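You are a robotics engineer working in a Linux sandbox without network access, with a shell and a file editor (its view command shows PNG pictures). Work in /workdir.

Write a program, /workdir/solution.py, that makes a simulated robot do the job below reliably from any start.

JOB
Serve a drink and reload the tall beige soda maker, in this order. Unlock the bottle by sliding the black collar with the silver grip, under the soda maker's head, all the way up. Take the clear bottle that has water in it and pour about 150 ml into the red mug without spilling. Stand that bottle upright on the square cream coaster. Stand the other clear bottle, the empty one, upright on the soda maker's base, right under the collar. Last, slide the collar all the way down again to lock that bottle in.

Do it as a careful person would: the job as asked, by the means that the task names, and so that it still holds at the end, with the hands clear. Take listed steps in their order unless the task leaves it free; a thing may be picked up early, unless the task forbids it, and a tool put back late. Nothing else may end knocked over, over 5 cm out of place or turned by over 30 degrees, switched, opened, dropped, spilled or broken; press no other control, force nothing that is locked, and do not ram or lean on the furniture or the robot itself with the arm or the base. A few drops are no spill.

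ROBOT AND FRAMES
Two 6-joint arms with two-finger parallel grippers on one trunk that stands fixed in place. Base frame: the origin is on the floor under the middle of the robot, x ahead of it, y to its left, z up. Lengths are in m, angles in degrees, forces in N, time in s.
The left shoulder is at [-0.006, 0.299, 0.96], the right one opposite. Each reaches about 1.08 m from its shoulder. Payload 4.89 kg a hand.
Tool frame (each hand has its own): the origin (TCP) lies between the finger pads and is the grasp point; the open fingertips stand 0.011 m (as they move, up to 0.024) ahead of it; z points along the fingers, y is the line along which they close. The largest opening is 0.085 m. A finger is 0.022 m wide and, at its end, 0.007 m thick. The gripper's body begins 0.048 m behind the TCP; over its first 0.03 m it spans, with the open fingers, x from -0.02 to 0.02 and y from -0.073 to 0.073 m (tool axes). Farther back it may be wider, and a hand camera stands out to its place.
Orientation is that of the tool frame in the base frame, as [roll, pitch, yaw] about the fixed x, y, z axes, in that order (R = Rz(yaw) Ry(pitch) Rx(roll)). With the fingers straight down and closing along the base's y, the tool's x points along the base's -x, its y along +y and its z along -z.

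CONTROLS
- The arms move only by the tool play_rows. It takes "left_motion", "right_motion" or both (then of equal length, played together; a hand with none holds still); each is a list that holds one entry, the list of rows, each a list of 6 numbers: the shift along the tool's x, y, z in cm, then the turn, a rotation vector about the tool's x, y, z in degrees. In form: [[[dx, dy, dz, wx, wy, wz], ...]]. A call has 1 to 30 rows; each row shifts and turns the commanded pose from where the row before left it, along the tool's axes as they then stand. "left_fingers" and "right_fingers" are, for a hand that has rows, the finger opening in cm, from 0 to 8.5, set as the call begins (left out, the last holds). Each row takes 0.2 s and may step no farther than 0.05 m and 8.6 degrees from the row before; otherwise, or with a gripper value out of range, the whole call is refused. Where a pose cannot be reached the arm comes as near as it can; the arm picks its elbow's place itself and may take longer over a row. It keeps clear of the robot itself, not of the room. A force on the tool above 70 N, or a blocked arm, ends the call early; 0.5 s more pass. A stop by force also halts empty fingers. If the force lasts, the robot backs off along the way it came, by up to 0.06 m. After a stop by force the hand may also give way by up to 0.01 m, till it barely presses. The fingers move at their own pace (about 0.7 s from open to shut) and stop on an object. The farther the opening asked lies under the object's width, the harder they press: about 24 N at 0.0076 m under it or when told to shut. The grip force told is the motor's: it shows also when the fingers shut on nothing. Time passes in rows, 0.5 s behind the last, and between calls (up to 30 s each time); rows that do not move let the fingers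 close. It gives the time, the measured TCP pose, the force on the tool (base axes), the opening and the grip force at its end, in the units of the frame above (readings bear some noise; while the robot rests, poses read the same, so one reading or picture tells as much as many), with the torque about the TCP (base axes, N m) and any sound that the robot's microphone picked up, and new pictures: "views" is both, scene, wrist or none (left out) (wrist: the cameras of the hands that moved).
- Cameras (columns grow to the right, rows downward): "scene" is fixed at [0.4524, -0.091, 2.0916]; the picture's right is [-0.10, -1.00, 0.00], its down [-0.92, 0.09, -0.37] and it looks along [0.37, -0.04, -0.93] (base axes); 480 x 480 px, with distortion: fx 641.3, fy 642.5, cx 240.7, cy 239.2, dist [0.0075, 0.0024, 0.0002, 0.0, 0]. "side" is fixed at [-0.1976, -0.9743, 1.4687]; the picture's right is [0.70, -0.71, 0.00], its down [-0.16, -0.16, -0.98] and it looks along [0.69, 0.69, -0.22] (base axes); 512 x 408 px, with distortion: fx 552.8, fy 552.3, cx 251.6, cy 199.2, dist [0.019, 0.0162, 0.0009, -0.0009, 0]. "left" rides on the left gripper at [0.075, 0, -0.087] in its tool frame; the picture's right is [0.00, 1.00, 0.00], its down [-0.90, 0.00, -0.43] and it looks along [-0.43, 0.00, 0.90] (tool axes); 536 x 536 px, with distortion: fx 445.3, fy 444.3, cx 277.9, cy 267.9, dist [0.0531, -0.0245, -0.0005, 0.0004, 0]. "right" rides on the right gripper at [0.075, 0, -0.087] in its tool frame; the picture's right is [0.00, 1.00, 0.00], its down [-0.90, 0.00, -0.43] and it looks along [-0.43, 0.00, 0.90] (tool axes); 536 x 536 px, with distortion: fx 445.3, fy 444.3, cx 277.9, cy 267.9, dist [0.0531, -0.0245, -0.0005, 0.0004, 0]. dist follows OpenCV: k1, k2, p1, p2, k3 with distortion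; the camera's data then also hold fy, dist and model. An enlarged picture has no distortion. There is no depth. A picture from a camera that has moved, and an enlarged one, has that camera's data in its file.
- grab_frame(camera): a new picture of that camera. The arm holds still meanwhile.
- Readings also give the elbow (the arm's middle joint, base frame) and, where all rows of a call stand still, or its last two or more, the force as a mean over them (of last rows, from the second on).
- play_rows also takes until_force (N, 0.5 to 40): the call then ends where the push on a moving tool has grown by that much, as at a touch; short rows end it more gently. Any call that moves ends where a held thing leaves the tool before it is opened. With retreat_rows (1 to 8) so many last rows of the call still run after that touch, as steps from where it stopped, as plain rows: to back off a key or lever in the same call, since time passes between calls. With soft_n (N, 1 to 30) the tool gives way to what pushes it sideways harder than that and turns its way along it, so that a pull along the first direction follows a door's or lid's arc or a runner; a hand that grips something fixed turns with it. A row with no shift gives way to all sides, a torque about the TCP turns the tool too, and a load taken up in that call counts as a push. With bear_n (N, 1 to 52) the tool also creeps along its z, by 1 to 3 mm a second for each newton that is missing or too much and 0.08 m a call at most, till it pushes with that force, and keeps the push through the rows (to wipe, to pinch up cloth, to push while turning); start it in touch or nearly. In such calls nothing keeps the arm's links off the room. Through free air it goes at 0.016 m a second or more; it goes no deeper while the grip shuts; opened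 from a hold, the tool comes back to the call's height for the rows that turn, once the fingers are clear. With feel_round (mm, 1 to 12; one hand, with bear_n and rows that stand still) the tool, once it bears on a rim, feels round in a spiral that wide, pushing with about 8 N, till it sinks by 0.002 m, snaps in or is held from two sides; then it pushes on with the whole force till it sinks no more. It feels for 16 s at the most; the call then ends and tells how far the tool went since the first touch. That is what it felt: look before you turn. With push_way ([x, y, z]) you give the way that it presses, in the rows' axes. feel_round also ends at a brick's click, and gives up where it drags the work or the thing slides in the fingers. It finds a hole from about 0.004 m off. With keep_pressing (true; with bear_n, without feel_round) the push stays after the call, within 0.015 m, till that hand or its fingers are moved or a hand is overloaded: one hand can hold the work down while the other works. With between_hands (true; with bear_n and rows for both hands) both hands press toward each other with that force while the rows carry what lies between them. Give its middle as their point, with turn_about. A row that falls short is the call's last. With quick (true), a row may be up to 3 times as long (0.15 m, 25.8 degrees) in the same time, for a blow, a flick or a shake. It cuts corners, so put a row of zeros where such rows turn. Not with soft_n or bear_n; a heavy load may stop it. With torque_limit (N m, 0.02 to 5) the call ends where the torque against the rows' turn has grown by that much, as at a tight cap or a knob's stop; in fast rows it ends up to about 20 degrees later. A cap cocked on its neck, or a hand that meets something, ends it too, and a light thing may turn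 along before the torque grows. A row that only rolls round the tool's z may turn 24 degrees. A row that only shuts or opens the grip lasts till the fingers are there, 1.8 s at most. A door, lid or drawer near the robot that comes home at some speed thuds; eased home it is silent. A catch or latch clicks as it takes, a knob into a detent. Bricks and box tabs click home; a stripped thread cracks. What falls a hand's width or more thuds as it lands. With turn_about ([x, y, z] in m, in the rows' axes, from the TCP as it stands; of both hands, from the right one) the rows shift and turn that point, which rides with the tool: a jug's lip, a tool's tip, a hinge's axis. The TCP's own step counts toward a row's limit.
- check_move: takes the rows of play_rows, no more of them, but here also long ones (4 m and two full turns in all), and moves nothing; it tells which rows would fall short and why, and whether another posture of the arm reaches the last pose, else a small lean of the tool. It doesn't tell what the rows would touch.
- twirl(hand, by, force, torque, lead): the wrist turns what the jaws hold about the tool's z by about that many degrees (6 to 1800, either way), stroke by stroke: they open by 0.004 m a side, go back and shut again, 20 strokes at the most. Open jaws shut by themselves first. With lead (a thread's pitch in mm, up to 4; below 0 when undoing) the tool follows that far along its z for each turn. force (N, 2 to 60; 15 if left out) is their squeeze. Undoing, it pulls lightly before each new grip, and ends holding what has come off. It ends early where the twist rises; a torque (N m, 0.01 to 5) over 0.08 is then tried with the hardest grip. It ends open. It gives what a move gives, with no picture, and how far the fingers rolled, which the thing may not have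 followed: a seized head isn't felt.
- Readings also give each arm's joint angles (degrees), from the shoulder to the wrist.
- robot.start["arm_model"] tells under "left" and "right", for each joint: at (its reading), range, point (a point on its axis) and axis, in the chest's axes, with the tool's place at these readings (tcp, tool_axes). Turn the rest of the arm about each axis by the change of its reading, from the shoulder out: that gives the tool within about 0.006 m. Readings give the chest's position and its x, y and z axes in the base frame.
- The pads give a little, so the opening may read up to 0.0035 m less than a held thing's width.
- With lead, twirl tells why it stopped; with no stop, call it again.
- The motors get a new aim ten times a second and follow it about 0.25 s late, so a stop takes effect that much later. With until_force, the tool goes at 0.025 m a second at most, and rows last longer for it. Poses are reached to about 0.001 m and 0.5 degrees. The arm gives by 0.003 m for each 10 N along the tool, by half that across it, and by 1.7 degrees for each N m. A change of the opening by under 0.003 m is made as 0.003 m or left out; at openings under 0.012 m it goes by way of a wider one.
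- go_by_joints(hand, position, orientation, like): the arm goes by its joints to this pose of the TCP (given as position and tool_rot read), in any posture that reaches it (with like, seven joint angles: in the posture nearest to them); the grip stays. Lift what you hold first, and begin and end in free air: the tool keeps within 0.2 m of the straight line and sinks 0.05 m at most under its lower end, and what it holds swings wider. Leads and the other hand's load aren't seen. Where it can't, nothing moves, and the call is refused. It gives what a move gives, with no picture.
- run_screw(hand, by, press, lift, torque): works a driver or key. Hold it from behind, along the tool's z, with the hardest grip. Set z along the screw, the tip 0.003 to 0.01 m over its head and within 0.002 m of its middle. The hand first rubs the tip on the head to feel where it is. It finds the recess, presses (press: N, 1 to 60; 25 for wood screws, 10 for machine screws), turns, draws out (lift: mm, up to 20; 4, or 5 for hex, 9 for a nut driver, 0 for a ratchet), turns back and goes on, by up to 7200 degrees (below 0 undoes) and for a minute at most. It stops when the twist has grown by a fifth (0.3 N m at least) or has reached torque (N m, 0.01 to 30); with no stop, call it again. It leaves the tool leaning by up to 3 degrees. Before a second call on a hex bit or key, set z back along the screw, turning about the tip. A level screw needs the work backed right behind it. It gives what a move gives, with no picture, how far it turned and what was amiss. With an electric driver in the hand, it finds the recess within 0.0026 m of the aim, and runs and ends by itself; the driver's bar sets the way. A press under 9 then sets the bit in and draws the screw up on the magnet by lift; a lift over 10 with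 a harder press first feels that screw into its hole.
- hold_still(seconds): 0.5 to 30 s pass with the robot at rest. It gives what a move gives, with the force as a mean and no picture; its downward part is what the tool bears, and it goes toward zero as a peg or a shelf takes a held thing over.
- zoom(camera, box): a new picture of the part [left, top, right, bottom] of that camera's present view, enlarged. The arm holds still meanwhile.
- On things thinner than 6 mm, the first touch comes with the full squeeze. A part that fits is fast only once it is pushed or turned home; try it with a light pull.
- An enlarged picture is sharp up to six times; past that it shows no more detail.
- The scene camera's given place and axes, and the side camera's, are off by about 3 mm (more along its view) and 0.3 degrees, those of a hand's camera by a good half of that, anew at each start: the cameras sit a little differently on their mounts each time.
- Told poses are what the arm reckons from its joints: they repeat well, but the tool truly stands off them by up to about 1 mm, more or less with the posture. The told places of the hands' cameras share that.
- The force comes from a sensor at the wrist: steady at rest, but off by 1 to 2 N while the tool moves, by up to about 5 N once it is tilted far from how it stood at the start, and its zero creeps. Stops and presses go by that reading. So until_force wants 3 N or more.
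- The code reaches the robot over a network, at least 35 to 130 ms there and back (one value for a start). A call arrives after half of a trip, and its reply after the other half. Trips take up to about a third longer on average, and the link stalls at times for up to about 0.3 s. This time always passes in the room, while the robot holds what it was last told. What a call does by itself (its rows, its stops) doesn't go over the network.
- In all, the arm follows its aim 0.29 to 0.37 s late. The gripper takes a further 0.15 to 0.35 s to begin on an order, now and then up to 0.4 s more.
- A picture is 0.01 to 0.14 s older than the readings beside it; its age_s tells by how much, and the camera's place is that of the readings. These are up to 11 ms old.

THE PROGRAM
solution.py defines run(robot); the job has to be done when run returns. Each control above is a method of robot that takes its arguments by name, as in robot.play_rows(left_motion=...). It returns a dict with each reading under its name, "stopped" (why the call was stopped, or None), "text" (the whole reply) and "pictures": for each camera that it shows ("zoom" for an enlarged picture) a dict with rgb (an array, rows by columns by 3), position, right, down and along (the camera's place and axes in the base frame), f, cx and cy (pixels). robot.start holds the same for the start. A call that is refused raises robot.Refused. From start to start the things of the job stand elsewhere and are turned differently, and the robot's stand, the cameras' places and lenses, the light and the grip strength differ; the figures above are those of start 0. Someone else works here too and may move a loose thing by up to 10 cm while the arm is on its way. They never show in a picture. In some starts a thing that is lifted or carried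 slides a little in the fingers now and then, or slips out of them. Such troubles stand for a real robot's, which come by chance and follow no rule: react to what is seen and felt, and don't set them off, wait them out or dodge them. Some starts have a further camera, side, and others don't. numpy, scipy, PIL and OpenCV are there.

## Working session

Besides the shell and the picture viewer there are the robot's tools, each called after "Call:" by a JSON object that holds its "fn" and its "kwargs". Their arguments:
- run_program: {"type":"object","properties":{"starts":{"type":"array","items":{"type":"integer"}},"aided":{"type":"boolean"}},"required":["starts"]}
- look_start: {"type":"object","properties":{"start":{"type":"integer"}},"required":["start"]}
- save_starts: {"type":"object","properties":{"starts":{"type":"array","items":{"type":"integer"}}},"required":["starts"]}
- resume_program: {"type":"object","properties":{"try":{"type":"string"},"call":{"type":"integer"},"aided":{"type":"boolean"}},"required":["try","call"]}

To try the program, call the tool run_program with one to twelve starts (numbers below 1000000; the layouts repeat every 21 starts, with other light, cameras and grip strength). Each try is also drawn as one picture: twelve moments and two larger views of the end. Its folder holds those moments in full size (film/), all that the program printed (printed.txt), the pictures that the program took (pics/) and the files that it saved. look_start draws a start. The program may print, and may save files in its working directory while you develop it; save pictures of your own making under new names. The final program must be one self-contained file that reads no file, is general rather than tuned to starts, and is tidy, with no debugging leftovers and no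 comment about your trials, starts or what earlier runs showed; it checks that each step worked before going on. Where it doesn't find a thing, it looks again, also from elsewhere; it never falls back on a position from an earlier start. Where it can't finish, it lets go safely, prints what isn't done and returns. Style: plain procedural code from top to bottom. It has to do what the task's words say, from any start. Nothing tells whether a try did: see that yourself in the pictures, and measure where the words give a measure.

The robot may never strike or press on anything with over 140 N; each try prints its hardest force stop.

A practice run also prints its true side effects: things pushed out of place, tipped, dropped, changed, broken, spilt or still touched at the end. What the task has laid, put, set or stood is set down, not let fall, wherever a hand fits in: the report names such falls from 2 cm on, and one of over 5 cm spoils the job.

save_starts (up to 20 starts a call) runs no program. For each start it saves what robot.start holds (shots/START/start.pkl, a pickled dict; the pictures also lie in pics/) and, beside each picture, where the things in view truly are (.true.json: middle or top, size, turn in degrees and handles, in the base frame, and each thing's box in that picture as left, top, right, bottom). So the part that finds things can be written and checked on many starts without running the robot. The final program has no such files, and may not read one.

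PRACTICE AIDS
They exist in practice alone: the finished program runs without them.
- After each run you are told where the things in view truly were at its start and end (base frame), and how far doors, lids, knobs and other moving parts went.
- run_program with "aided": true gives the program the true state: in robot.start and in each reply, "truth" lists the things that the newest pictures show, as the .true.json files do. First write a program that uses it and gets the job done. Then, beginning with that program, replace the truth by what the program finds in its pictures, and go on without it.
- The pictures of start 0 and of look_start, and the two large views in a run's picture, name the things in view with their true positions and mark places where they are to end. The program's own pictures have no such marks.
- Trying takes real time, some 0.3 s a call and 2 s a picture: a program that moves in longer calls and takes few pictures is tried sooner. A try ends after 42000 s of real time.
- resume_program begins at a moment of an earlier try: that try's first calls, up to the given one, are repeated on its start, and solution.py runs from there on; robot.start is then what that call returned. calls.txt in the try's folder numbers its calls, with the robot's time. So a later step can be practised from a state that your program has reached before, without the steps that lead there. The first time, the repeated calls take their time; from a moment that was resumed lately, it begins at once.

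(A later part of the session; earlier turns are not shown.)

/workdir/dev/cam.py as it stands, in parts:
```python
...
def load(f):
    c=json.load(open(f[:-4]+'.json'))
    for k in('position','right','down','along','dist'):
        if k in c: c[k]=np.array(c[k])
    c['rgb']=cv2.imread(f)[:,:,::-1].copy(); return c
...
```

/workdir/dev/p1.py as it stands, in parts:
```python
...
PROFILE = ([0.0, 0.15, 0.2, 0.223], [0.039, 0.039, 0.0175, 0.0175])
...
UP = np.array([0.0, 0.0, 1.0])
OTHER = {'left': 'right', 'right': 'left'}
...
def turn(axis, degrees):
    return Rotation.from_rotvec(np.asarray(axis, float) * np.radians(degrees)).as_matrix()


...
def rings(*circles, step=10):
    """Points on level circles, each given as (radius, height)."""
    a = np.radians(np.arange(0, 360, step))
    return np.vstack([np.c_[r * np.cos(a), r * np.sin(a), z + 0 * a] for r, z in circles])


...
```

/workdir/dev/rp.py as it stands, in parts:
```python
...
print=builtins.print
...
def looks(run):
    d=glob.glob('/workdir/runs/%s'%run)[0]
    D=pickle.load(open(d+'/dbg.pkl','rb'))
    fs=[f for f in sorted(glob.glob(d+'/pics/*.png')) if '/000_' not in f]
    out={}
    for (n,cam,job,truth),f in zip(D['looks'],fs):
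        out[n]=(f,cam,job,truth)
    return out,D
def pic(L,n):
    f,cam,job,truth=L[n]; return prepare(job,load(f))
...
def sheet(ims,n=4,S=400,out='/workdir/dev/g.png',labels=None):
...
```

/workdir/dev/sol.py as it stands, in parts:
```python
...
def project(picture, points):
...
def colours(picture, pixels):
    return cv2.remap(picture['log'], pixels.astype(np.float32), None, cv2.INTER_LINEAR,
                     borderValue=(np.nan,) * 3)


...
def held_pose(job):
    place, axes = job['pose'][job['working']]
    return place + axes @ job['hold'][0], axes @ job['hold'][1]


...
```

```bash
cd /workdir && for s in 0; do echo == $s; cut -c1-170 runs/013_start$s/log.txt | grep -v 'touch stopped'| sed -n '7,60p' | grep -v 'collar z'; done; echo == 8;  grep 'collar' runs/013_start8/log.txt | head -30; for s in 3 10; do echo == $s;  cut -c1-170 runs/013_start$s/log.txt | grep -v 'collar z' | tail -n 12; done; grep -h -E 'water|tilt [0-9.]* ->|log|WEIGHT|POURED' runs/013_start{3,4,5,7,9}/log.txt
```

```text
== 0
   maker   #10 score 1.91 [0.77 0.42 0.57] d 0.35 err [-4.7  1.9] kept [-4.7  1.9]
   collar height 45.0 seen 0.0 45.0 46.0
   maker   #26 score 1.07 [0.65 0.28] d 0.39 err [-5.7  1.3] kept [-5.7  1.3]
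take full ('right', 1) 0 15.0 None
   full    #31 score 1.31 [0.46 0.22 0.49] d 0.25 err [-2.2 -1.1] kept [-2.2 -1.1]
   hold #38 [ 0.3  1.   1.8 -0.3] score 0.52 w 0.0797 true [2.7, 0.5, 0.3] tilt 0 mine 0.2
pour 0.0 1
   mug     #43 score 0.60 [0.19 0.00 0.25] d 1.25 err [0.6 7.9] kept [0.6 7.9] handle 97.5 -32.0
   hold #45 [ 3.9 -0.7 15.  -9. ] score 0.50 w 0.0797 true [2.2, 0.3, -3.5] tilt 0 mine 0.3
   water 348 score 1.55
   tilt 83.7 -> 91.6 82.5 122.32415902140673
   log [(1.1, 83.6), (2.2, 40.8)] missing 12
   WEIGHT 137
   hold #55 [ 3.7 -6.  13.5  3.7] score 0.48 w 0.0797 true [-1.4, 0.1, -17.2] tilt 9 mine 0.2
   water 82 score 1.54
   POURED 266
stand full None 0.0
   hold #59 [ -1.9   0.7 -24.4   9. ] score 0.59 w 0.0797 true [-5.4, -0.2, -30.9] tilt 5 mine 0.2
   full    #67 score 1.24 [0.31 0.22 0.58] d 0.25 err [ 1.5 -0.7] kept [ 1.5 -0.7]
take full ('right', -1) 4 0.0 None
   full    #73 score 1.33 [0.60 0.47 0.11] d 0.21 err [ 1.2 -1.6] kept [ 1.2 -1.6]
   hold #80 [-1.3  0.3  2.3  0.3] score 0.29 w 0.0797 true [-0.9, -0.6, -0.5] tilt 0 mine 0.1
stand full coaster 22.5
   coaster #85 score 0.76 [0.61 0.00 0.00] d 0.79 err [ 3.6 -3.5] kept [ 3.6 -3.5]
   hold #87 [-0.2 -0.2 -9.1 -4.2] score 0.49 w 0.0797 true [-1.0, 0.1, -0.5] tilt 0 mine 0.1
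   full    #95 score 0.75 [0.07 0.26 0.26] d 0.21 err [-1.4 -1.8] kept [-1.4 -1.8]
take empty ('right', 1) 0 -7.5 None
   empty   #102 score 1.24 [0.66 0.43 0.00] d 0.25 err [2.1 0.7] kept [2.1 0.7]
   hold #109 [-1.2 -0.1  4.2  2.7] score 0.69 w 0.0797 true [-2.3, -0.3, -0.2] tilt 0 mine 0.0
stand empty maker 15.0
   maker   #114 score 1.14 [0.68 0.00 0.31] d 0.83 err [-2.4 -0.5] kept [-5.7  1.3]
   hold #117 [ 0.4  0.7 -0.5 -0.8] score 0.59 w 0.0797 true [-1.0, -0.5, -3.7] tilt 3 mine 0.2
   empty   #125 score 1.49 [0.54 0.40 0.40] d 0.25 err [-1.5 -0.7] kept [-1.5 -0.7]
   neck offset [11.2  0.4  0. ] true [11.  1.]
   neck offset [-0.4  0.5  0. ] true [0. 1.]
   maker   #151 score 1.41 [0.71 0.27 0.28] d 0.39 err [-5.7  1.6] kept [-5.7  1.6]
   collar height 0.5 seen 45.5 0.0 0.0
   maker   #170 score 1.42 [0.84 0.42] d 0.35 err [-3.2  1.4] kept [-3.2  1.4]
Done: about 266 ml served, and the soda maker is reloaded.
calls 171 looks 64 t 284.6 cpu 20
== 8
   collar z -46.0 F 0.1 [-4.0, 6.9] 0.0096
   collar z -5.9 F -19.9 [1.2, 6.8] 0.0096
   collar z -1.9 F -20.4 [0.8, 6.5] 0.0096
   collar z 2.4 F -20.3 [1.1, 6.4] 0.0096
   collar z 1.6 F -16.6 [-0.6, 8.0] 0.0096
   collar z 1.1 F -15.4 [-1.6, 8.1] 0.0096
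   collar z -0.1 F -8.9 [-5.9, 7.6] 0.0096
   collar z -0.4 F -5.0 [-8.6, 7.5] 0.01
   collar height 34.0 seen 1.0 35.0 36.8
   collar z -12.0 F 2.0 [-2.9, 7.3] 0.0096
   collar z -10.2 F -17.5 [-0.2, 6.6] 0.0096
   collar z -5.9 F -19.4 [-0.4, 6.5] 0.0096
   collar z -2.2 F -18.6 [-0.5, 6.4] 0.0096
   collar z 2.2 F -18.2 [-0.6, 7.0] 0.0096
   collar z 2.1 F -16.9 [-1.1, 7.0] 0.0096
   collar z 1.0 F -12.2 [-3.5, 6.8] 0.0096
   collar z 0.3 F -8.3 [-5.6, 7.0] 0.0096
   collar z 0.1 F -5.1 [-7.6, 7.4] 0.0096
   collar height 10.5 seen 37.5 14.0 37.1
Stopped: the left hand fell short of its pose. Not done: unlock the bottle; pour the drink; stand the bottle on the coaster; stand the empty bottle under the collar; lock it in.
== 3
   log [(1.0, 130.5), (2.1, 119.3)] missing -17
   WEIGHT 60
   hold #83 [ 3.4 -0.2  4.7 10.4] score 0.07 w 0.0796 true [0.7, 0.3, -0.1] tilt 0 mine 0.2
   water 232 score 1.41
   POURED 160
stand full coaster 0.0
   coaster #89 score 0.83 [0.00 0.64 0.04] d 0.75 err [-1.3  0.3] kept [-1.3  0.3]
   hold #91 [  3.7  -1.3 -11.3  10.9] score 0.26 w 0.0796 true [1.2, 0.4, -0.1] tilt 0 mine 0.2
   touch stopped in row 21 (left hand): the force on the tool changed by as much as was asked; the commanded pose now lies on the row's line, as far along as the tool got
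   full    #99 score 0.95 [0.35 0.01 0.43] d 0.25 err [ 0.2 -2.1] kept [ 0.2 -2.1]
Stopped: the left hand fell short of its pose. Not done: stand the empty bottle under the collar; lock it in.
calls 104 looks 35 t 178.7 cpu 17
== 10
   maker   #11 score 1.71 [0.42 0.70 0.43] d 0.35 err [ 3.3 -0.8] kept [ 3.3 -0.8]
   collar height 44.5 seen -2.5 42.0 46.0
   maker   #27 score 0.92 [0.20 0.56] d 0.38 err [ 2.8 -0.8] kept [ 2.8 -0.8]
take full ('left', 1) 0 -15.0 [ 0.69 -0.14  0.9 ]
   full    #32 score 1.10 [0.22 0.53 0.20] d 0.83 err [3.  2.8] kept [3.  2.8]
   hold #40 [ 4.3  2.3 -2.  -0.5] score 0.56 w 0.0796 true [1.4, 0.1, -0.7] tilt 0 mine 0.0
stand full None 0.0
   hold #44 [ 3.8 -1.4  6.4  5.4] score 0.48 w 0.0796 true [-2.9, 0.3, 1.8] tilt 1 mine 0.3
   touch stopped in row 14 (left hand): the force on the tool changed by as much as was asked; the commanded pose now lies on the row's line, as far along as the tool got
   full    #52 score 1.18 [0.21 0.35 0.47] d 0.64 err [ 5.3 -0.2] kept [ 5.3 -0.2]
Stopped: no clear way to the full bottle. Not done: pour the drink; stand the bottle on the coaster; stand the empty bottle under the collar; lock it in.
calls 53 looks 18 t 96.5 cpu 16
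   water 392 score 1.71
   tilt 82.2 -> 90.2 99.5 254.84199796126404
   log [(1.0, 222.2), (2.1, 181.4)] missing 18
   WEIGHT 94
   water 261 score 1.37
   POURED 131
   water 261 score 1.51
   tilt 86.7 -> 90.2 126.0 152.90519877675843
   log [(1.0, 130.5), (2.1, 119.3)] missing -17
   WEIGHT 60
   water 232 score 1.41
   POURED 160
   water 401 score 0.86
   tilt 81.9 -> 90.0 92.7 438.3282364933741
   log [(1.1, 433.2), (2.2, 395.5), (3.2, 375.1), (4.3, 356.8)] missing 5
   WEIGHT 136
   water 231 score 0.75
   POURED 170
   water 477 score 1.64
   tilt 79.2 -> 86.8 86.7 652.3955147808359
   log [(1.0, 633.0), (2.1, 601.4), (3.1, 584.1), (4.2, 572.9), (5.3, 563.7), (6.3, 562.7)] missing 34
   WEIGHT 93
   water 324 score 1.22
   POURED 153
   water 469 score 2.05
   tilt 79.5 -> 87.1 96.9 366.97247706422024
   log [(1.1, 351.7), (2.2, 307.8)] missing 9
   WEIGHT 100
   water 320 score 1.39
   POURED 149
   water 513 score 1.47
   tilt 77.9 -> 85.6 150.7 611.6207951070337
   log [(1.0, 574.9), (2.1, 535.2)] missing 22
   WEIGHT 68
   water 386 score 1.43
   POURED 127
   water 386 score 1.39
   tilt 82.4 -> 85.6 173.8 448.52191641182475
   log [(1.1, 433.2), (2.1, 425.1)] missing -5
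   WEIGHT 69
   water 363 score 1.20
   POURED 150
```

```bash
cd /workdir/dev; grep -A1 -m1 'collar z' ../runs/01[23]_start*/log.txt | grep -v '^--' | awk 'NR%2==0' | cut -c1-90; cat > slides.py <<'EOF'
from rp import *
def series(run):
    L,D=looks(run); out=[]; prev=None
    for i,(c,a,r) in enumerate(D['calls']):
        for h in OTHER:
            if r.get(h+'_grip_force',0)>10 and r[h+'_grip_width']>0.025 and r.get('truth'):
                P=np.array(r[h+'_position']);R=Rotation.from_euler('xyz',r[h+'_tool_rot'],degrees=True).as_matrix()
                bs=[t for t in r['truth'] if t['name']=='soda bottle' and np.linalg.norm(np.array(t['centre'])-P)<0.1]
                if not bs: continue
                t=bs[0]; rel=R.T@(np.array(t['centre'])-P)*1000
                m=a.get(h+'_motion')
                out.append((i+1,r['t'],h,c,len(m[0]) if m else 0,rel,t['tilt'],np.degrees(np.arccos(abs(R[2,0]))),r[h+'_grip_width'],r[h+'_grip_force'],r[h+'_moment']))
    return out
if __name__=='__main__':
  for run in sys.argv[1:]:
    print('==',run); prev=None
    for o in series(run):
        new=prev is None or o[0]-prev[0]>8
        if new or np.linalg.norm(o[5]-prev[5])>2.2:
            print('  grip' if new else '      slide',o[0],o[1],o[2][0],o[3],o[4],o[5].round(1),'' if new else (o[5]-prev[5]).round(1),'tilt',o[6],'hand %.0f'%o[7],o[8],o[9])
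        prev=o
EOF
python slides.py 012_start{1,2,6} 013_start{0,3,4,5,7,9,10}; python -c "
from rp import *
L,D=looks('013_start0')
print([t for t in D['calls'][55][2]['truth'] if t['name']=='soda bottle'])"
```

```text
../runs/012_start0/log.txt-   collar z 44.8 F -9.3 [7.1, 1.3] 0.0099
../runs/012_start1/log.txt-   collar z 46.2 F -14.0 [-0.1, -0.2] 0.0095
../runs/012_start2/log.txt-   collar z 45.0 F -13.1 [2.5, -2.8] 0.0096
../runs/012_start6/log.txt-   collar z 44.6 F -15.5 [1.7, 0.9] 0.0095
../runs/013_start0/log.txt-   collar z 0.0 F -9.3 [0.2, 0.9] 0.0099
../runs/013_start10/log.txt-   collar z -1.1 F -10.1 [-1.5, 1.2] 0.0096
../runs/013_start3/log.txt-   collar z -2.4 F -17.3 [4.4, 0.7] 0.01
../runs/013_start4/log.txt-   collar z -0.6 F -10.3 [1.1, 0.2] 0.0095
../runs/013_start5/log.txt-   collar z -1.7 F -17.1 [-1.7, -2.8] 0.0097
../runs/013_start7/log.txt-   collar z -0.1 F -14.9 [0.1, -6.3] 0.01
../runs/013_start8/log.txt-   !! MOVED full [0.943 0.02  1.031] [0.938 0.021 1.04 ] 0.0 0.
../runs/013_start9/log.txt-   collar z -0.7 F -11.1 [-4.5, -0.1] 0.01
== 012_start1
  grip 39 67.5 l play_rows 3 [ 1.7 -0.6  4.9]  tilt 0 hand 0 0.0794 33.6
  grip 87 151.8 r play_rows 3 [2.3 0.2 2.5]  tilt 0 hand 0 0.0794 33.4
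      slide 88 153.6 r play_rows 5 [-7.   0.8  2.8] [-9.3  0.6  0.3] tilt 0 hand 0 0.0794 33.6
  grip 120 199.5 r play_rows 3 [-6.9  0.2  2.9]  tilt 0 hand 0 0.0794 33.4
== 012_start2
  grip 41 69.5 l play_rows 3 [ 2.2 -0.4  6.6]  tilt 0 hand 0 0.0797 25.9
      slide 46 78.2 l play_rows 8 [-1.3 -0.   5.4] [-3.6  0.4 -0.9] tilt 0 hand 0 0.0787 24.5
  grip 86 137.8 r play_rows 3 [18.5 -0.2 13.3]  tilt 0 hand 30 0.08 25.1
  grip 118 181.0 r play_rows 3 [18.8 -0.1 12.8]  tilt 0 hand 31 0.0797 25.9
  grip 132 207.8 r play_rows 3 [19.1 -0.3 13.8]  tilt 0 hand 31 0.0797 25.1
== 012_start6
  grip 38 70.2 l play_rows 3 [2.1 0.3 1.4]  tilt 0 hand 0 0.0794 36.3
  grip 85 145.3 r play_rows 3 [20.  -0.  11.8]  tilt 0 hand 30 0.0759 35.0
  grip 119 194.5 r play_rows 3 [21.2  0.3 11.5]  tilt 0 hand 30 0.0759 35.5
== 013_start0
  grip 34 60.5 r play_rows 3 [2.1 0.1 4.9]  tilt 0 hand 0 0.0797 24.0
      slide 39 69.2 r play_rows 9 [-1.1 -0.4  4.5] [-2.9  0.1 -0.2] tilt 0 hand 0 0.0797 23.4
  grip 76 132.8 r play_rows 3 [16.3 -0.3  8.7]  tilt 0 hand 20 0.0797 24.1
  grip 105 183.4 r play_rows 3 [ 2.3 -0.3  0.5]  tilt 0 hand nan 0.0797 23.9
  grip 135 226.9 r play_rows 3 [ 0.6  0.4 -4.4]  tilt 0 hand 3 0.0797 23.6
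== 013_start3
  grip 40 66.0 l play_rows 3 [2.2 0.2 3. ]  tilt 0 hand 0 0.0796 25.1
      slide 58 96.7 l play_rows 24 [-0.1  2.1  2.8] [-1.8  2.   0.1] tilt 78 hand 78 0.0796 25.1
      slide 62 108.6 l play_rows 29 [1.3 0.1 2.8] [ 1.9 -1.5  0. ] tilt 0 hand 0 0.0796 24.6
      slide 80 134.7 l play_rows 29 [ 1.4 -0.2  2.8] [ 1.8 -2.4 -0.5] tilt 0 hand 0 0.0796 24.3
== 013_start4
  grip 35 66.0 l play_rows 3 [ 1.3 -0.1 -0.1]  tilt 0 hand 0 0.0796 30.9
      slide 36 68.2 l play_rows 7 [-18.4   0.3   0.9] [-19.7   0.4   1. ] tilt 0 hand 0 0.0788 28.5
  grip 83 140.8 r play_rows 3 [20.3 -0.5 10. ]  tilt 0 hand 30 0.0769 30.6
      slide 84 142.9 r play_rows 7 [36.1  0.3 18.6] [15.8  0.7  8.6] tilt 0 hand 30 0.0763 29.3
      slide 88 147.7 r play_rows 6 [39.   0.3 22.5] [3.7 0.3 3.3] tilt 5 hand 29 0.076 28.8
      slide 97 156.4 r play_rows 11 [40.9 -0.2 24.3] [ 1.6 -0.6  2.5] tilt 2 hand 34 0.076 28.9
  grip 115 186.9 r play_rows 3 [39.2  0.5 29.4]  tilt 0 hand 34 0.076 30.3
== 013_start5
  grip 37 60.3 l play_rows 3 [ 1.8 -0.3  6.8]  tilt 0 hand 0 0.0784 26.1
      slide 42 71.0 l play_rows 17 [-0.5  0.   8.9] [-1.8  0.2  2.5] tilt 2 hand 0 0.0772 22.2
  grip 89 145.9 r play_rows 3 [ 1.5 -0.4  2.7]  tilt 0 hand 0 0.0796 25.8
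  grip 119 188.0 r play_rows 3 [1.3 0.5 1.6]  tilt 0 hand 1 0.0796 25.7
== 013_start7
  grip 41 68.7 l play_rows 3 [ 1.2 -0.4  4.3]  tilt 0 hand 0 0.0762 40.7
  grip 90 147.0 r play_rows 3 [19.3 -0.1 11.8]  tilt 0 hand 30 0.0777 40.2
  grip 120 192.3 r play_rows 3 [19.4  0.4 11.8]  tilt 0 hand 30 0.0777 40.4
== 013_start9
  grip 37 79.7 r play_rows 3 [17.1 -0.8 16.6]  tilt 0 hand 30 0.08 24.0
  grip 65 127.2 r play_rows 3 [1.9 0.6 9.1]  tilt 0 hand 0 0.076 23.6
  grip 132 226.7 r play_rows 3 [-18.2   0.2   8.1]  tilt 0 hand 0 0.0775 24.0
  grip 163 275.2 r play_rows 3 [-18.    0.9   8.5]  tilt 0 hand 0 0.0772 23.8
== 013_start10
  grip 35 64.7 l play_rows 3 [ 1.5 -0.5  3.5]  tilt 0 hand 0 0.0796 39.8
[{'name': 'soda bottle', 'centre': [0.685, 0.059, 1.027], 'size': [0.08, 0.076, 0.223], 'yaw': -14.0, 'tilt': 5, 'foot_top_z': [0.911, 1.142], '_free': False}, {'name': 'soda bottle', 'centre': [1.035, -0.158, 1.011], 'size': [0.08, 0.076, 0.223], 'yaw': -170.0, 'tilt': 0, 'foot_top_z': [0.9, 1.123], '_free': True}]/workdir/dev/slides.py:12: RuntimeWarning: invalid value encountered in arccos
  out.append((i+1,r['t'],h,c,len(m[0]) if m else 0,rel,t['tilt'],np.degrees(np.arccos(abs(R[2,0]))),r[h+'_grip_width'],r[h+'_grip_force'],r[h+'_moment']))
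```

```bash
cd /workdir/dev; cat > holds.py <<'EOF'
from rp import *
import os
def collect(pattern):
    out=[]
    for d in sorted(glob.glob('/workdir/runs/'+pattern)):
        run=os.path.basename(d)
        if not os.path.exists(d+'/dbg.pkl'): continue
        L,D=looks(run)
        for n,(f,cam,job,truth) in L.items():
            if job['held'] and cam=='left' and n+1 in L and L[n+1][1]=='right' and not (n+2 in L and L[n+2][1]=='scene'):
                foot,axes=held_pose(job)
                bs=[t for k in (n,n+1,n+2,n-1) for t in (D['calls'][min(k,len(D['calls']))-1][2].get('truth') or []) if t['name']=='soda bottle' and np.linalg.norm(np.array(t['centre'])-foot-0.11*UP)<0.07]
                if bs: out.append((run,n,L[n],L[n+1],bs[0]))
    return out
if __name__=='__main__':
    S=collect('01[1-9]*'); pickle.dump(S,open('holds.pkl','wb')); print(len(S))
    for i,(run,n,l,r,t) in enumerate(S):
        job=l[2];P,R=job['pose'][job['working']]
        print(i,run,n,job['held'][0],job['working'][0],job.get('grip'),(R.T@(np.array(t['centre'])-P)*1000).round(0),t['tilt'],end=' | ' if i%2==0 else '\n')
EOF
python holds.py
```

```text
78
0 011_start6 42 f l None [2. 1. 3.] 0 | 1 011_start6 51 f l None [2. 1. 2.] 0
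2 011_start6 62 f l None [2. 0. 3.] 0 | 3 011_start6 70 f l None [ 2. -0.  3.] 1
4 011_start6 79 f l None [1. 1. 3.] 0 | 5 011_start6 87 f l None [2. 0. 3.] 0
6 011_start6 95 f l None [2. 0. 3.] 0 | 7 011_start6 103 f l None [ 1. -0.  2.] 0
8 011_start6 112 f l None [1. 0. 3.] 0 | 9 011_start6 120 f l None [ 1. -0.  3.] 0
10 011_start6 128 f l None [1. 1. 3.] 0 | 11 011_start6 136 f l None [1. 0. 3.] 1
12 011_start6 145 f l None [1. 0. 3.] 0 | 13 011_start6 153 f l None [ 2. -0.  2.] 0
14 011_start6 161 f l None [ 1. -0.  2.] 0 | 15 011_start6 165 f l None [2. 0. 2.] 0
16 012_start1 42 f l None [ 1. -0.  5.] 0 | 17 012_start1 52 f l None [ 2. -1.  5.] 0
18 012_start1 60 f l None [ 1. -0.  5.] 0 | 19 012_start1 68 f l None [-0. -0.  5.] 0
20 012_start1 90 e r None [-7.  0.  2.] 0 | 21 012_start1 98 e r None [-8.  0.  2.] 0
22 012_start2 44 f l None [ 2. -0.  6.] 1 | 23 012_start2 52 f l None [-1. -0.  5.] 0
24 012_start2 60 f l None [-2. -0.  2.] 0 | 25 012_start2 68 f l None [-2. -0.  3.] 0
26 012_start2 90 e r None [19. -0. 14.] 0 | 27 012_start2 98 e r None [20. -1. 14.] 1
28 012_start6 41 f l None [ 2. -1.  2.] 0 | 29 012_start6 50 f l None [2. 1. 1.] 0
30 012_start6 59 f l None [2. 0. 2.] 0 | 31 012_start6 67 f l None [2. 1. 2.] 0
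32 012_start6 88 e r None [20.  0. 13.] 0 | 33 012_start6 100 e r None [20.  0. 13.] 0
34 013_start0 37 f r 6 [ 2. -1.  5.] 0 | 35 013_start0 44 f r 6 [-2. -0.  4.] 0
36 013_start0 54 f r 6 [-1. -0.  4.] 9 | 37 013_start0 58 f r 6 [-1.  0.  4.] 5
38 013_start0 79 f r 10 [17. -1.  8.] 0 | 39 013_start0 86 f r 10 [17.  0.  8.] 0
40 013_start0 108 e r 6 [ 1.  0. -0.] 0 | 41 013_start0 116 e r 6 [ 2.  0. -0.] 3
42 013_start10 39 f l 0 [ 1. -0.  3.] 0 | 43 013_start10 43 f l 0 [ 1. -0.  3.] 1
44 013_start3 44 f l 0 [ 1. -1.  3.] 1 | 45 013_start3 54 f l 0 [2. 0. 3.] 1
46 013_start3 64 f l 0 [1. 0. 3.] 1 | 47 013_start3 72 f l 0 [2. 0. 3.] 0
48 013_start3 82 f l 0 [ 1. -0.  3.] 0 | 49 013_start3 90 f l 0 [ 1. -0.  3.] 0
50 013_start4 39 f l 0 [-19.  -0.   2.] 4 | 51 013_start4 47 f l 0 [-20.  -0.   1.] 1
52 013_start4 59 f l 0 [-20.   0.   1.] 0 | 53 013_start4 66 f l 0 [-20.  -0.   1.] 0
54 013_start4 86 e r 9 [35.  0. 19.] 0 | 55 013_start4 94 e r 9 [39. -0. 22.] 5
56 013_start5 40 f l 0 [ 1. -0.  6.] 0 | 57 013_start5 48 f l 0 [-1. -0.  8.] 1
58 013_start5 62 f l 0 [-1. -0.  9.] 1 | 59 013_start5 70 f l 0 [-0.  0.  9.] 1
60 013_start5 92 e r 6 [1. 0. 3.] 1 | 61 013_start5 100 e r 6 [1. 0. 3.] 1
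62 013_start7 45 f l 0 [ 0. -0.  4.] 0 | 63 013_start7 54 f l 0 [ 1. -1.  5.] 0
64 013_start7 64 f l 0 [ 1. -0.  5.] 0 | 65 013_start7 72 f l 0 [ 1. -0.  5.] 0
66 013_start7 93 e r 9 [19.  1. 12.] 0 | 67 013_start7 101 e r 9 [20. -0. 12.] 0
68 013_start9 40 e r 9 [17. -0. 16.] 0 | 69 013_start9 46 e r 9 [17. -1. 16.] 0
70 013_start9 68 f r 6 [2. 1. 9.] 0 | 71 013_start9 76 f r 6 [1. 0. 9.] 0
72 013_start9 86 f r 6 [1. 0. 8.] 0 | 73 013_start9 92 f r 6 [1. 0. 8.] 0
74 013_start9 102 f r 6 [1. 0. 9.] 0 | 75 013_start9 114 f r 6 [2. 0. 9.] 0
76 013_start9 135 e r 7 [-18.   0.   8.] 0 | 77 013_start9 144 e r 7 [-19.   0.   9.] 0
```

```bash
cd /workdir/dev; cat > t12.py <<'EOF'
from rp import *
S=pickle.load(open('holds.pkl','rb'))
ims=[];lab=[]
for i in [int(a) for a in sys.argv[2:]]:
    run,n,l,r,t=S[i];job=l[2]
    own=(l if (job['working']=='left')==(sys.argv[1]=='own') else r)
    p=load(own[0]);ims.append(np.clip(255*(p['rgb'][:,:,::-1]/255)**0.75*1.1,0,255).astype(np.uint8));lab.append('%d %s'%(i,run))
sheet(ims,3 if len(ims)<=6 else 4,536 if len(ims)<=6 else 400,labels=lab)
EOF
python t12.py own 35 48 51 76 39 55
```

```text
(no output)
```

View /workdir/dev/g.png

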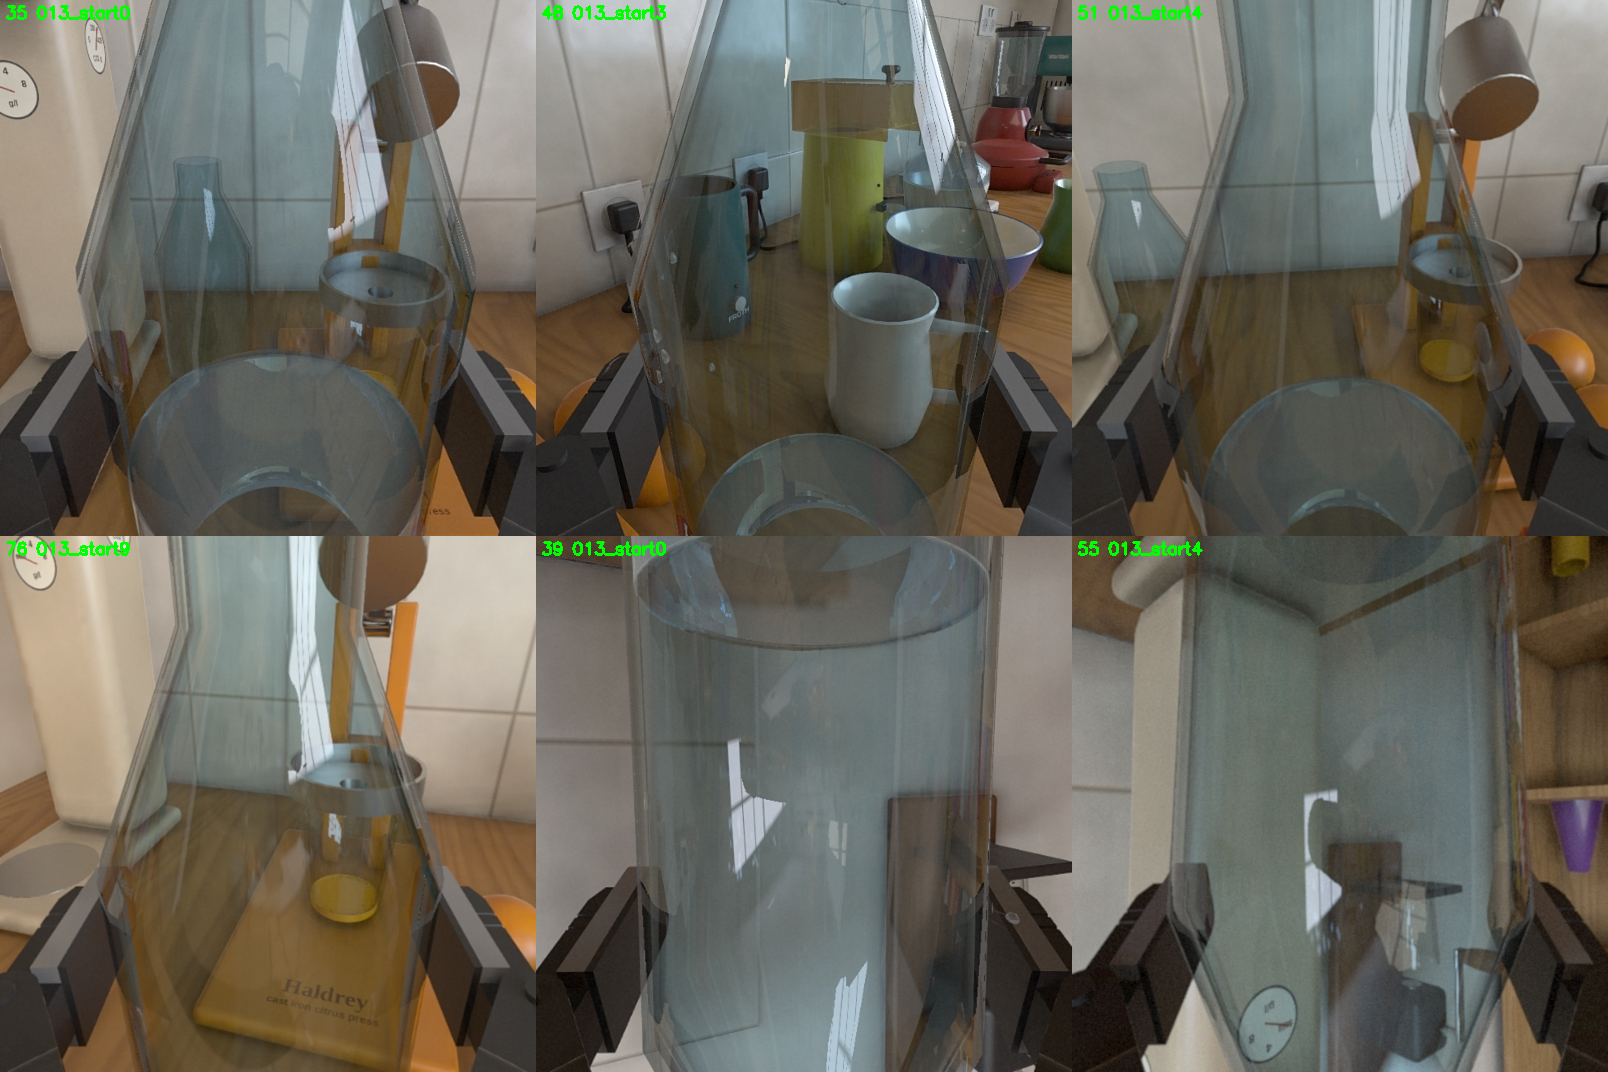

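```bash
cd /workdir/dev; python t12.py idle 34 35 37 39 45 49 50 51 55 57 63 71
```

```text
(no output)
```

View /workdir/dev/g.png

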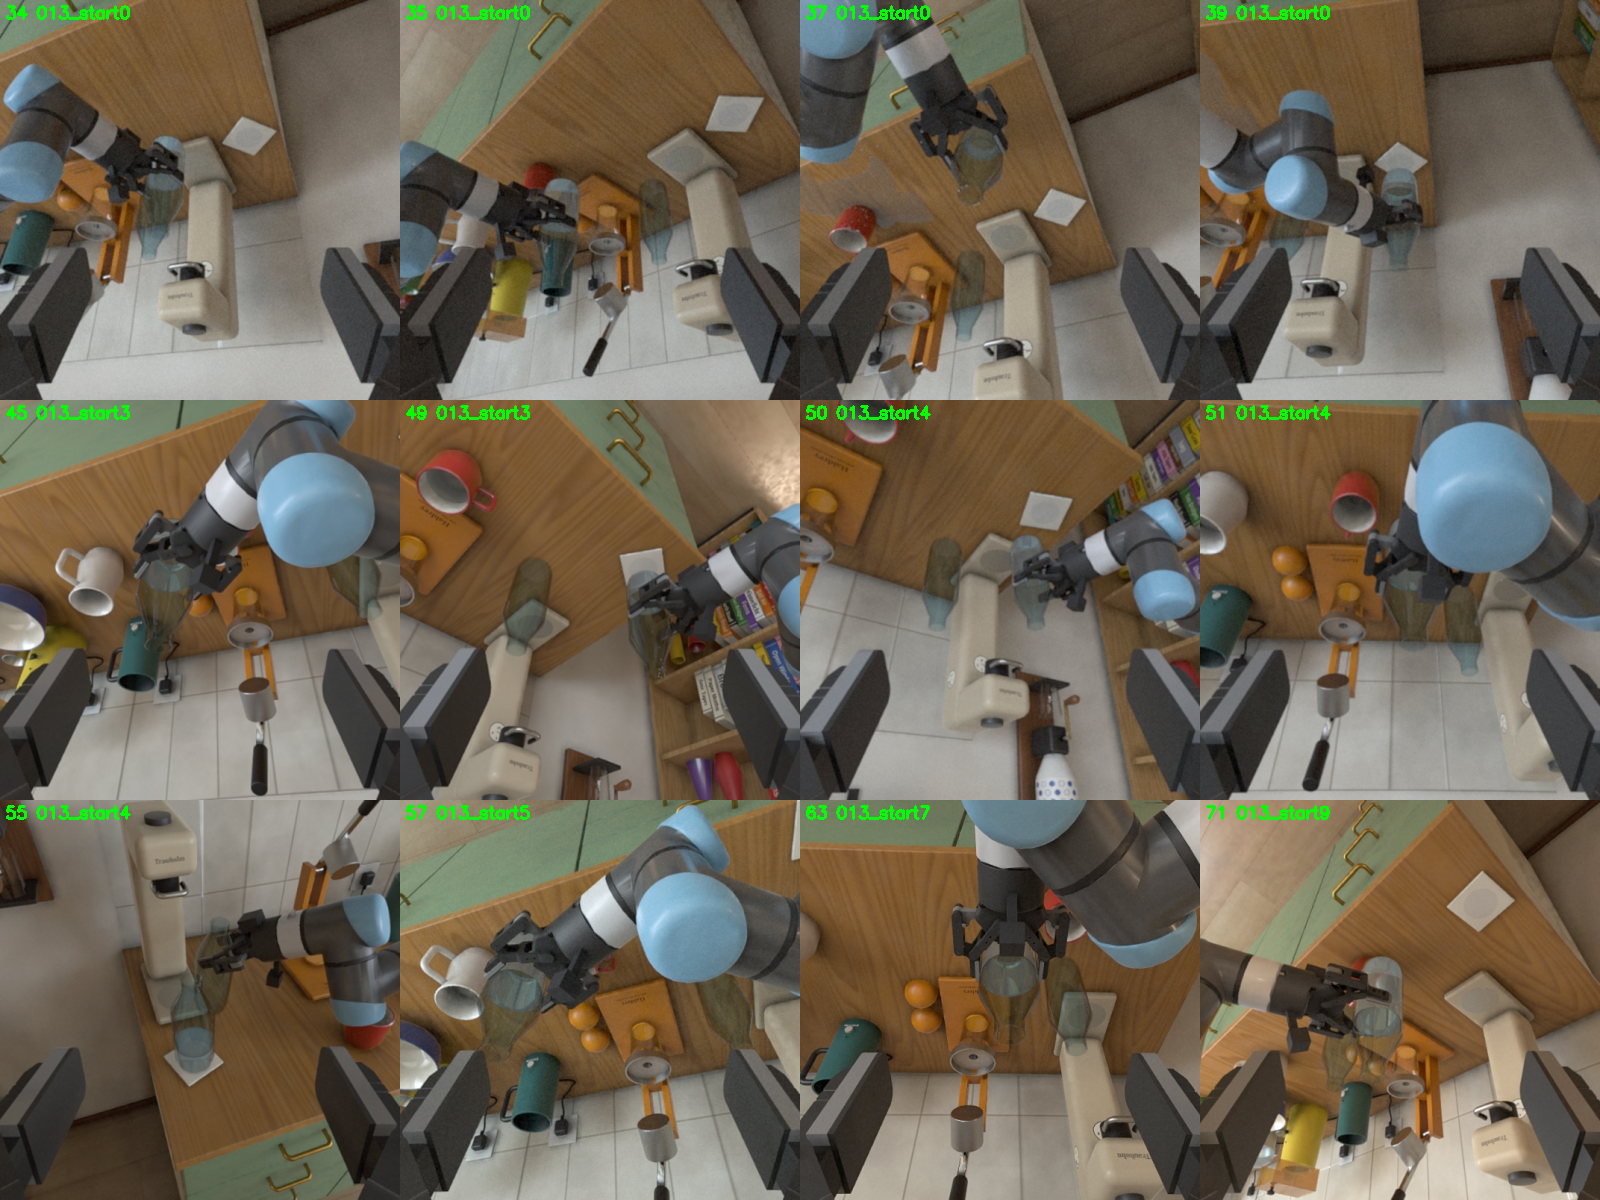

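```bash
cd /workdir/dev; cat > t13.py <<'EOF'
from rp import *
S=pickle.load(open('holds.pkl','rb'))
ims=[];lab=[]
for i in [int(a) for a in sys.argv[1:]]:
    run,n,l,r,t=S[i];job=l[2]
    own=(l if (job['working']=='left') else r)
    p=load(own[0]);p={k:np.asarray(v) if not np.isscalar(v) else v for k,v in p.items()}
    im=np.clip(255*(p['rgb'][:,:,::-1]/255)**0.7*1.1,0,255).astype(np.uint8).copy()
    im=cv2.resize(im,None,fx=1.5,fy=1.5,interpolation=cv2.INTER_CUBIC)
    foot=np.array(t['centre'])-0.1115*UP
    for r_,z in((0.04,0.0),(0.04,0.06),(0.04,0.1),(0.04,0.15),(0.029,0.175),(0.018,0.2),(0.018,0.223)):
        pts=rings((r_,z),step=36)@turn(UP,t['yaw']).T+foot
        for u in project(p,pts): cv2.circle(im,(int(round(u[0]*1.5+.25)),int(round(u[1]*1.5+.25))),2,(0,255,255),-1)
    ims.append(im);lab.append('%d %s yaw %s w %s'%(i,run,t['yaw'],job['opening'][job['working']]))
sheet(ims,2,804,labels=lab)
EOF
python t13.py 35 71 63 76
```

```text
(no output)
```

View /workdir/dev/g.png

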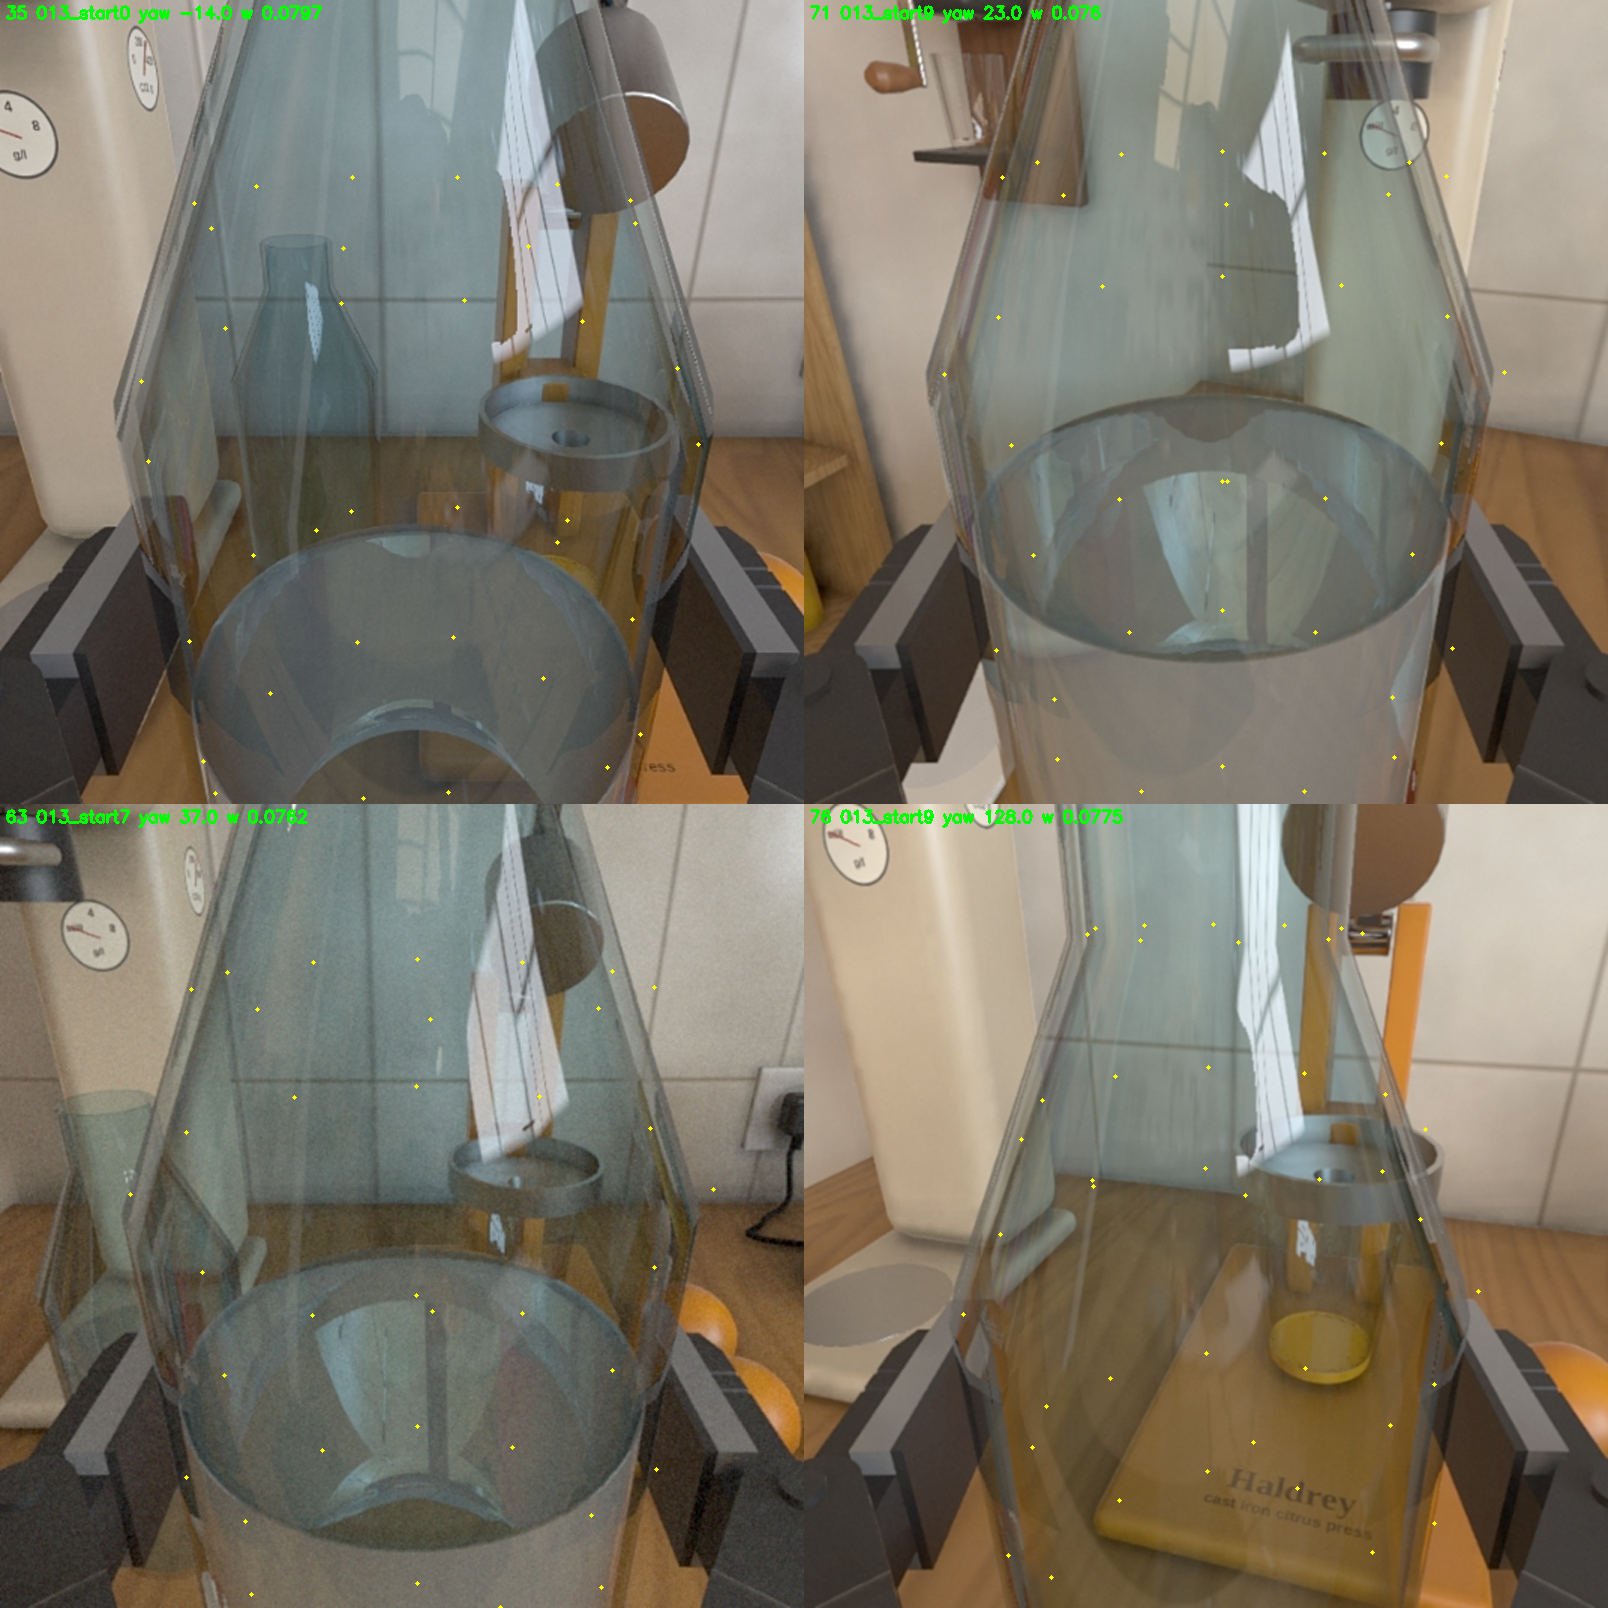

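```bash
cd /workdir/dev; cat > t14.py <<'EOF'
from rp import *
import os
# radial edge profile at silhouette for heights, from close own-camera views with truth
acc={}
for d in sorted(glob.glob('/workdir/runs/01[1-3]*')):
    run=os.path.basename(d);L,D=looks(run)
    for n,(f,cam,job,truth) in L.items():
        if cam!=job['working']: continue
        p=None
        for t in truth or []:
            if t['name']=='soda bottle' and t['tilt']==0:
                P=job['pose'][cam][0]; c=np.array(t['centre'])
                dist=np.linalg.norm((c-P)[:2])
                if dist>0.12: continue
                p=p or pic(L,n); foot=np.r_[c[:2],c[2]-0.1115]
                v=(foot-p['position'])[:2];D_=np.linalg.norm(v);v/=D_;s=np.array([-v[1],v[0]])
                kind='held' if dist<0.03 else 'off'
                rs=np.arange(0.012,0.046,0.0001)
                for z in np.arange(0.002,0.224,0.004):
                    prof=[]
                    for sg in(1,-1):
                        # silhouette of local cone
                        slope=-0.44 if 0.15<z<0.2 else 0
                        h=p['position'][2]-foot[2]-z
                        ca=np.clip((rs+slope*h)/D_,-1,1)
                        pts=np.c_[foot[:2]+rs[:,None]*(-v*ca[:,None]+sg*s*np.sqrt(1-ca**2)[:,None]),np.full(len(rs),foot[2]+z)]
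                        prof.append(colours(p,project(p,pts)[None])[0])
                    acc.setdefault((kind,round(z,3)),[]).append((run,n,np.array(prof)))
pickle.dump(acc,open('acc.pkl','wb'))
rs=np.arange(0.012,0.046,0.0001)
for kind in('held','off'):
  for (k,z),v in acc.items():
    if k!=kind: continue
    r0=np.interp(z,*PROFILE);out=[]
    for run,n,pr in v:
        if np.isnan(pr[:,abs(rs-r0)<0.004]).any(): continue
        e=[]
        for side in pr:
            g=(side[6:]-side[:-6])@[1,0.5,0.]; r=rs[3:-3]; g=np.where(abs(r-r0)<0.0035,g,-9); i=np.nanargmax(g); e.append((r[i],g[i]))
        if min(e[0][1],e[1][1])>0.3: out.append((e[0][0]+e[1][0])/2)
    if len(out)>3: print(kind,z,len(out),'r %.1f  iqr %.1f  model %.1f'%(1000*np.median(out),1000*np.subtract(*np.percentile(out,[75,25])),1000*r0))
EOF
python t14.py
```

```text
held 0.05 4 r 38.6  iqr 0.6  model 39.0
held 0.054 6 r 39.2  iqr 0.3  model 39.0
held 0.058 4 r 39.5  iqr 0.6  model 39.0
held 0.062 4 r 38.5  iqr 0.5  model 39.0
held 0.066 5 r 38.4  iqr 0.1  model 39.0
held 0.07 6 r 38.5  iqr 0.9  model 39.0
held 0.074 15 r 39.0  iqr 1.6  model 39.0
held 0.078 16 r 38.0  iqr 1.8  model 39.0
held 0.082 22 r 38.7  iqr 1.0  model 39.0
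held 0.086 35 r 38.9  iqr 1.1  model 39.0
held 0.09 35 r 38.4  iqr 0.9  model 39.0
held 0.094 47 r 38.5  iqr 1.8  model 39.0
held 0.098 65 r 38.5  iqr 2.0  model 39.0
held 0.102 60 r 37.7  iqr 3.2  model 39.0
held 0.106 54 r 38.5  iqr 1.3  model 39.0
held 0.11 17 r 38.7  iqr 2.1  model 39.0
held 0.114 16 r 39.2  iqr 1.1  model 39.0
held 0.118 17 r 39.8  iqr 1.3  model 39.0
held 0.126 4 r 39.4  iqr 2.2  model 39.0
held 0.134 7 r 40.2  iqr 0.1  model 39.0
held 0.138 23 r 38.9  iqr 1.2  model 39.0
held 0.142 54 r 38.6  iqr 0.5  model 39.0
held 0.146 53 r 38.7  iqr 1.6  model 39.0
held 0.15 60 r 38.5  iqr 2.3  model 39.0
held 0.154 66 r 37.0  iqr 1.2  model 37.3
held 0.158 73 r 36.2  iqr 1.5  model 35.6
held 0.162 67 r 34.5  iqr 1.3  model 33.8
held 0.166 66 r 32.9  iqr 1.0  model 32.1
held 0.17 65 r 31.5  iqr 1.4  model 30.4
held 0.174 66 r 28.9  iqr 1.4  model 28.7
held 0.178 68 r 27.1  iqr 1.0  model 27.0
held 0.182 64 r 25.3  iqr 1.3  model 25.2
held 0.186 65 r 23.8  iqr 1.5  model 23.5
held 0.19 65 r 21.0  iqr 2.4  model 21.8
held 0.194 21 r 19.5  iqr 0.7  model 20.1
held 0.198 9 r 18.8  iqr 1.1  model 18.4
held 0.202 5 r 18.2  iqr 0.5  model 17.5
held 0.206 4 r 17.9  iqr 0.4  model 17.5
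held 0.21 4 r 17.9  iqr 0.4  model 17.5
held 0.214 5 r 18.1  iqr 0.4  model 17.5
off 0.014 4 r 39.2  iqr 1.1  model 39.0
off 0.11 4 r 39.7  iqr 0.7  model 39.0
off 0.114 5 r 39.8  iqr 0.4  model 39.0
off 0.118 4 r 39.8  iqr 0.6  model 39.0
off 0.122 5 r 39.5  iqr 0.4  model 39.0
off 0.126 6 r 39.6  iqr 0.6  model 39.0
off 0.13 6 r 39.7  iqr 0.5  model 39.0
off 0.134 7 r 39.6  iqr 0.7  model 39.0
off 0.138 9 r 39.6  iqr 1.2  model 39.0
off 0.142 5 r 39.6  iqr 1.0  model 39.0
off 0.146 7 r 38.6  iqr 0.9  model 39.0
off 0.15 12 r 39.5  iqr 1.1  model 39.0
off 0.154 10 r 36.5  iqr 2.3  model 37.3
off 0.158 9 r 36.5  iqr 2.2  model 35.6
off 0.162 10 r 33.0  iqr 2.0  model 33.8
off 0.166 11 r 31.7  iqr 2.1  model 32.1
off 0.17 13 r 30.2  iqr 0.5  model 30.4
off 0.174 16 r 28.8  iqr 1.9  model 28.7
off 0.178 11 r 26.8  iqr 1.0  model 27.0
off 0.182 11 r 24.5  iqr 2.5  model 25.2
off 0.186 10 r 22.9  iqr 1.5  model 23.5
off 0.19 11 r 21.1  iqr 2.8  model 21.8
off 0.194 11 r 19.7  iqr 1.8  model 20.1
off 0.198 15 r 18.0  iqr 1.3  model 18.4
off 0.202 7 r 17.2  iqr 0.8  model 17.5
off 0.206 5 r 17.8  iqr 1.0  model 17.5
```

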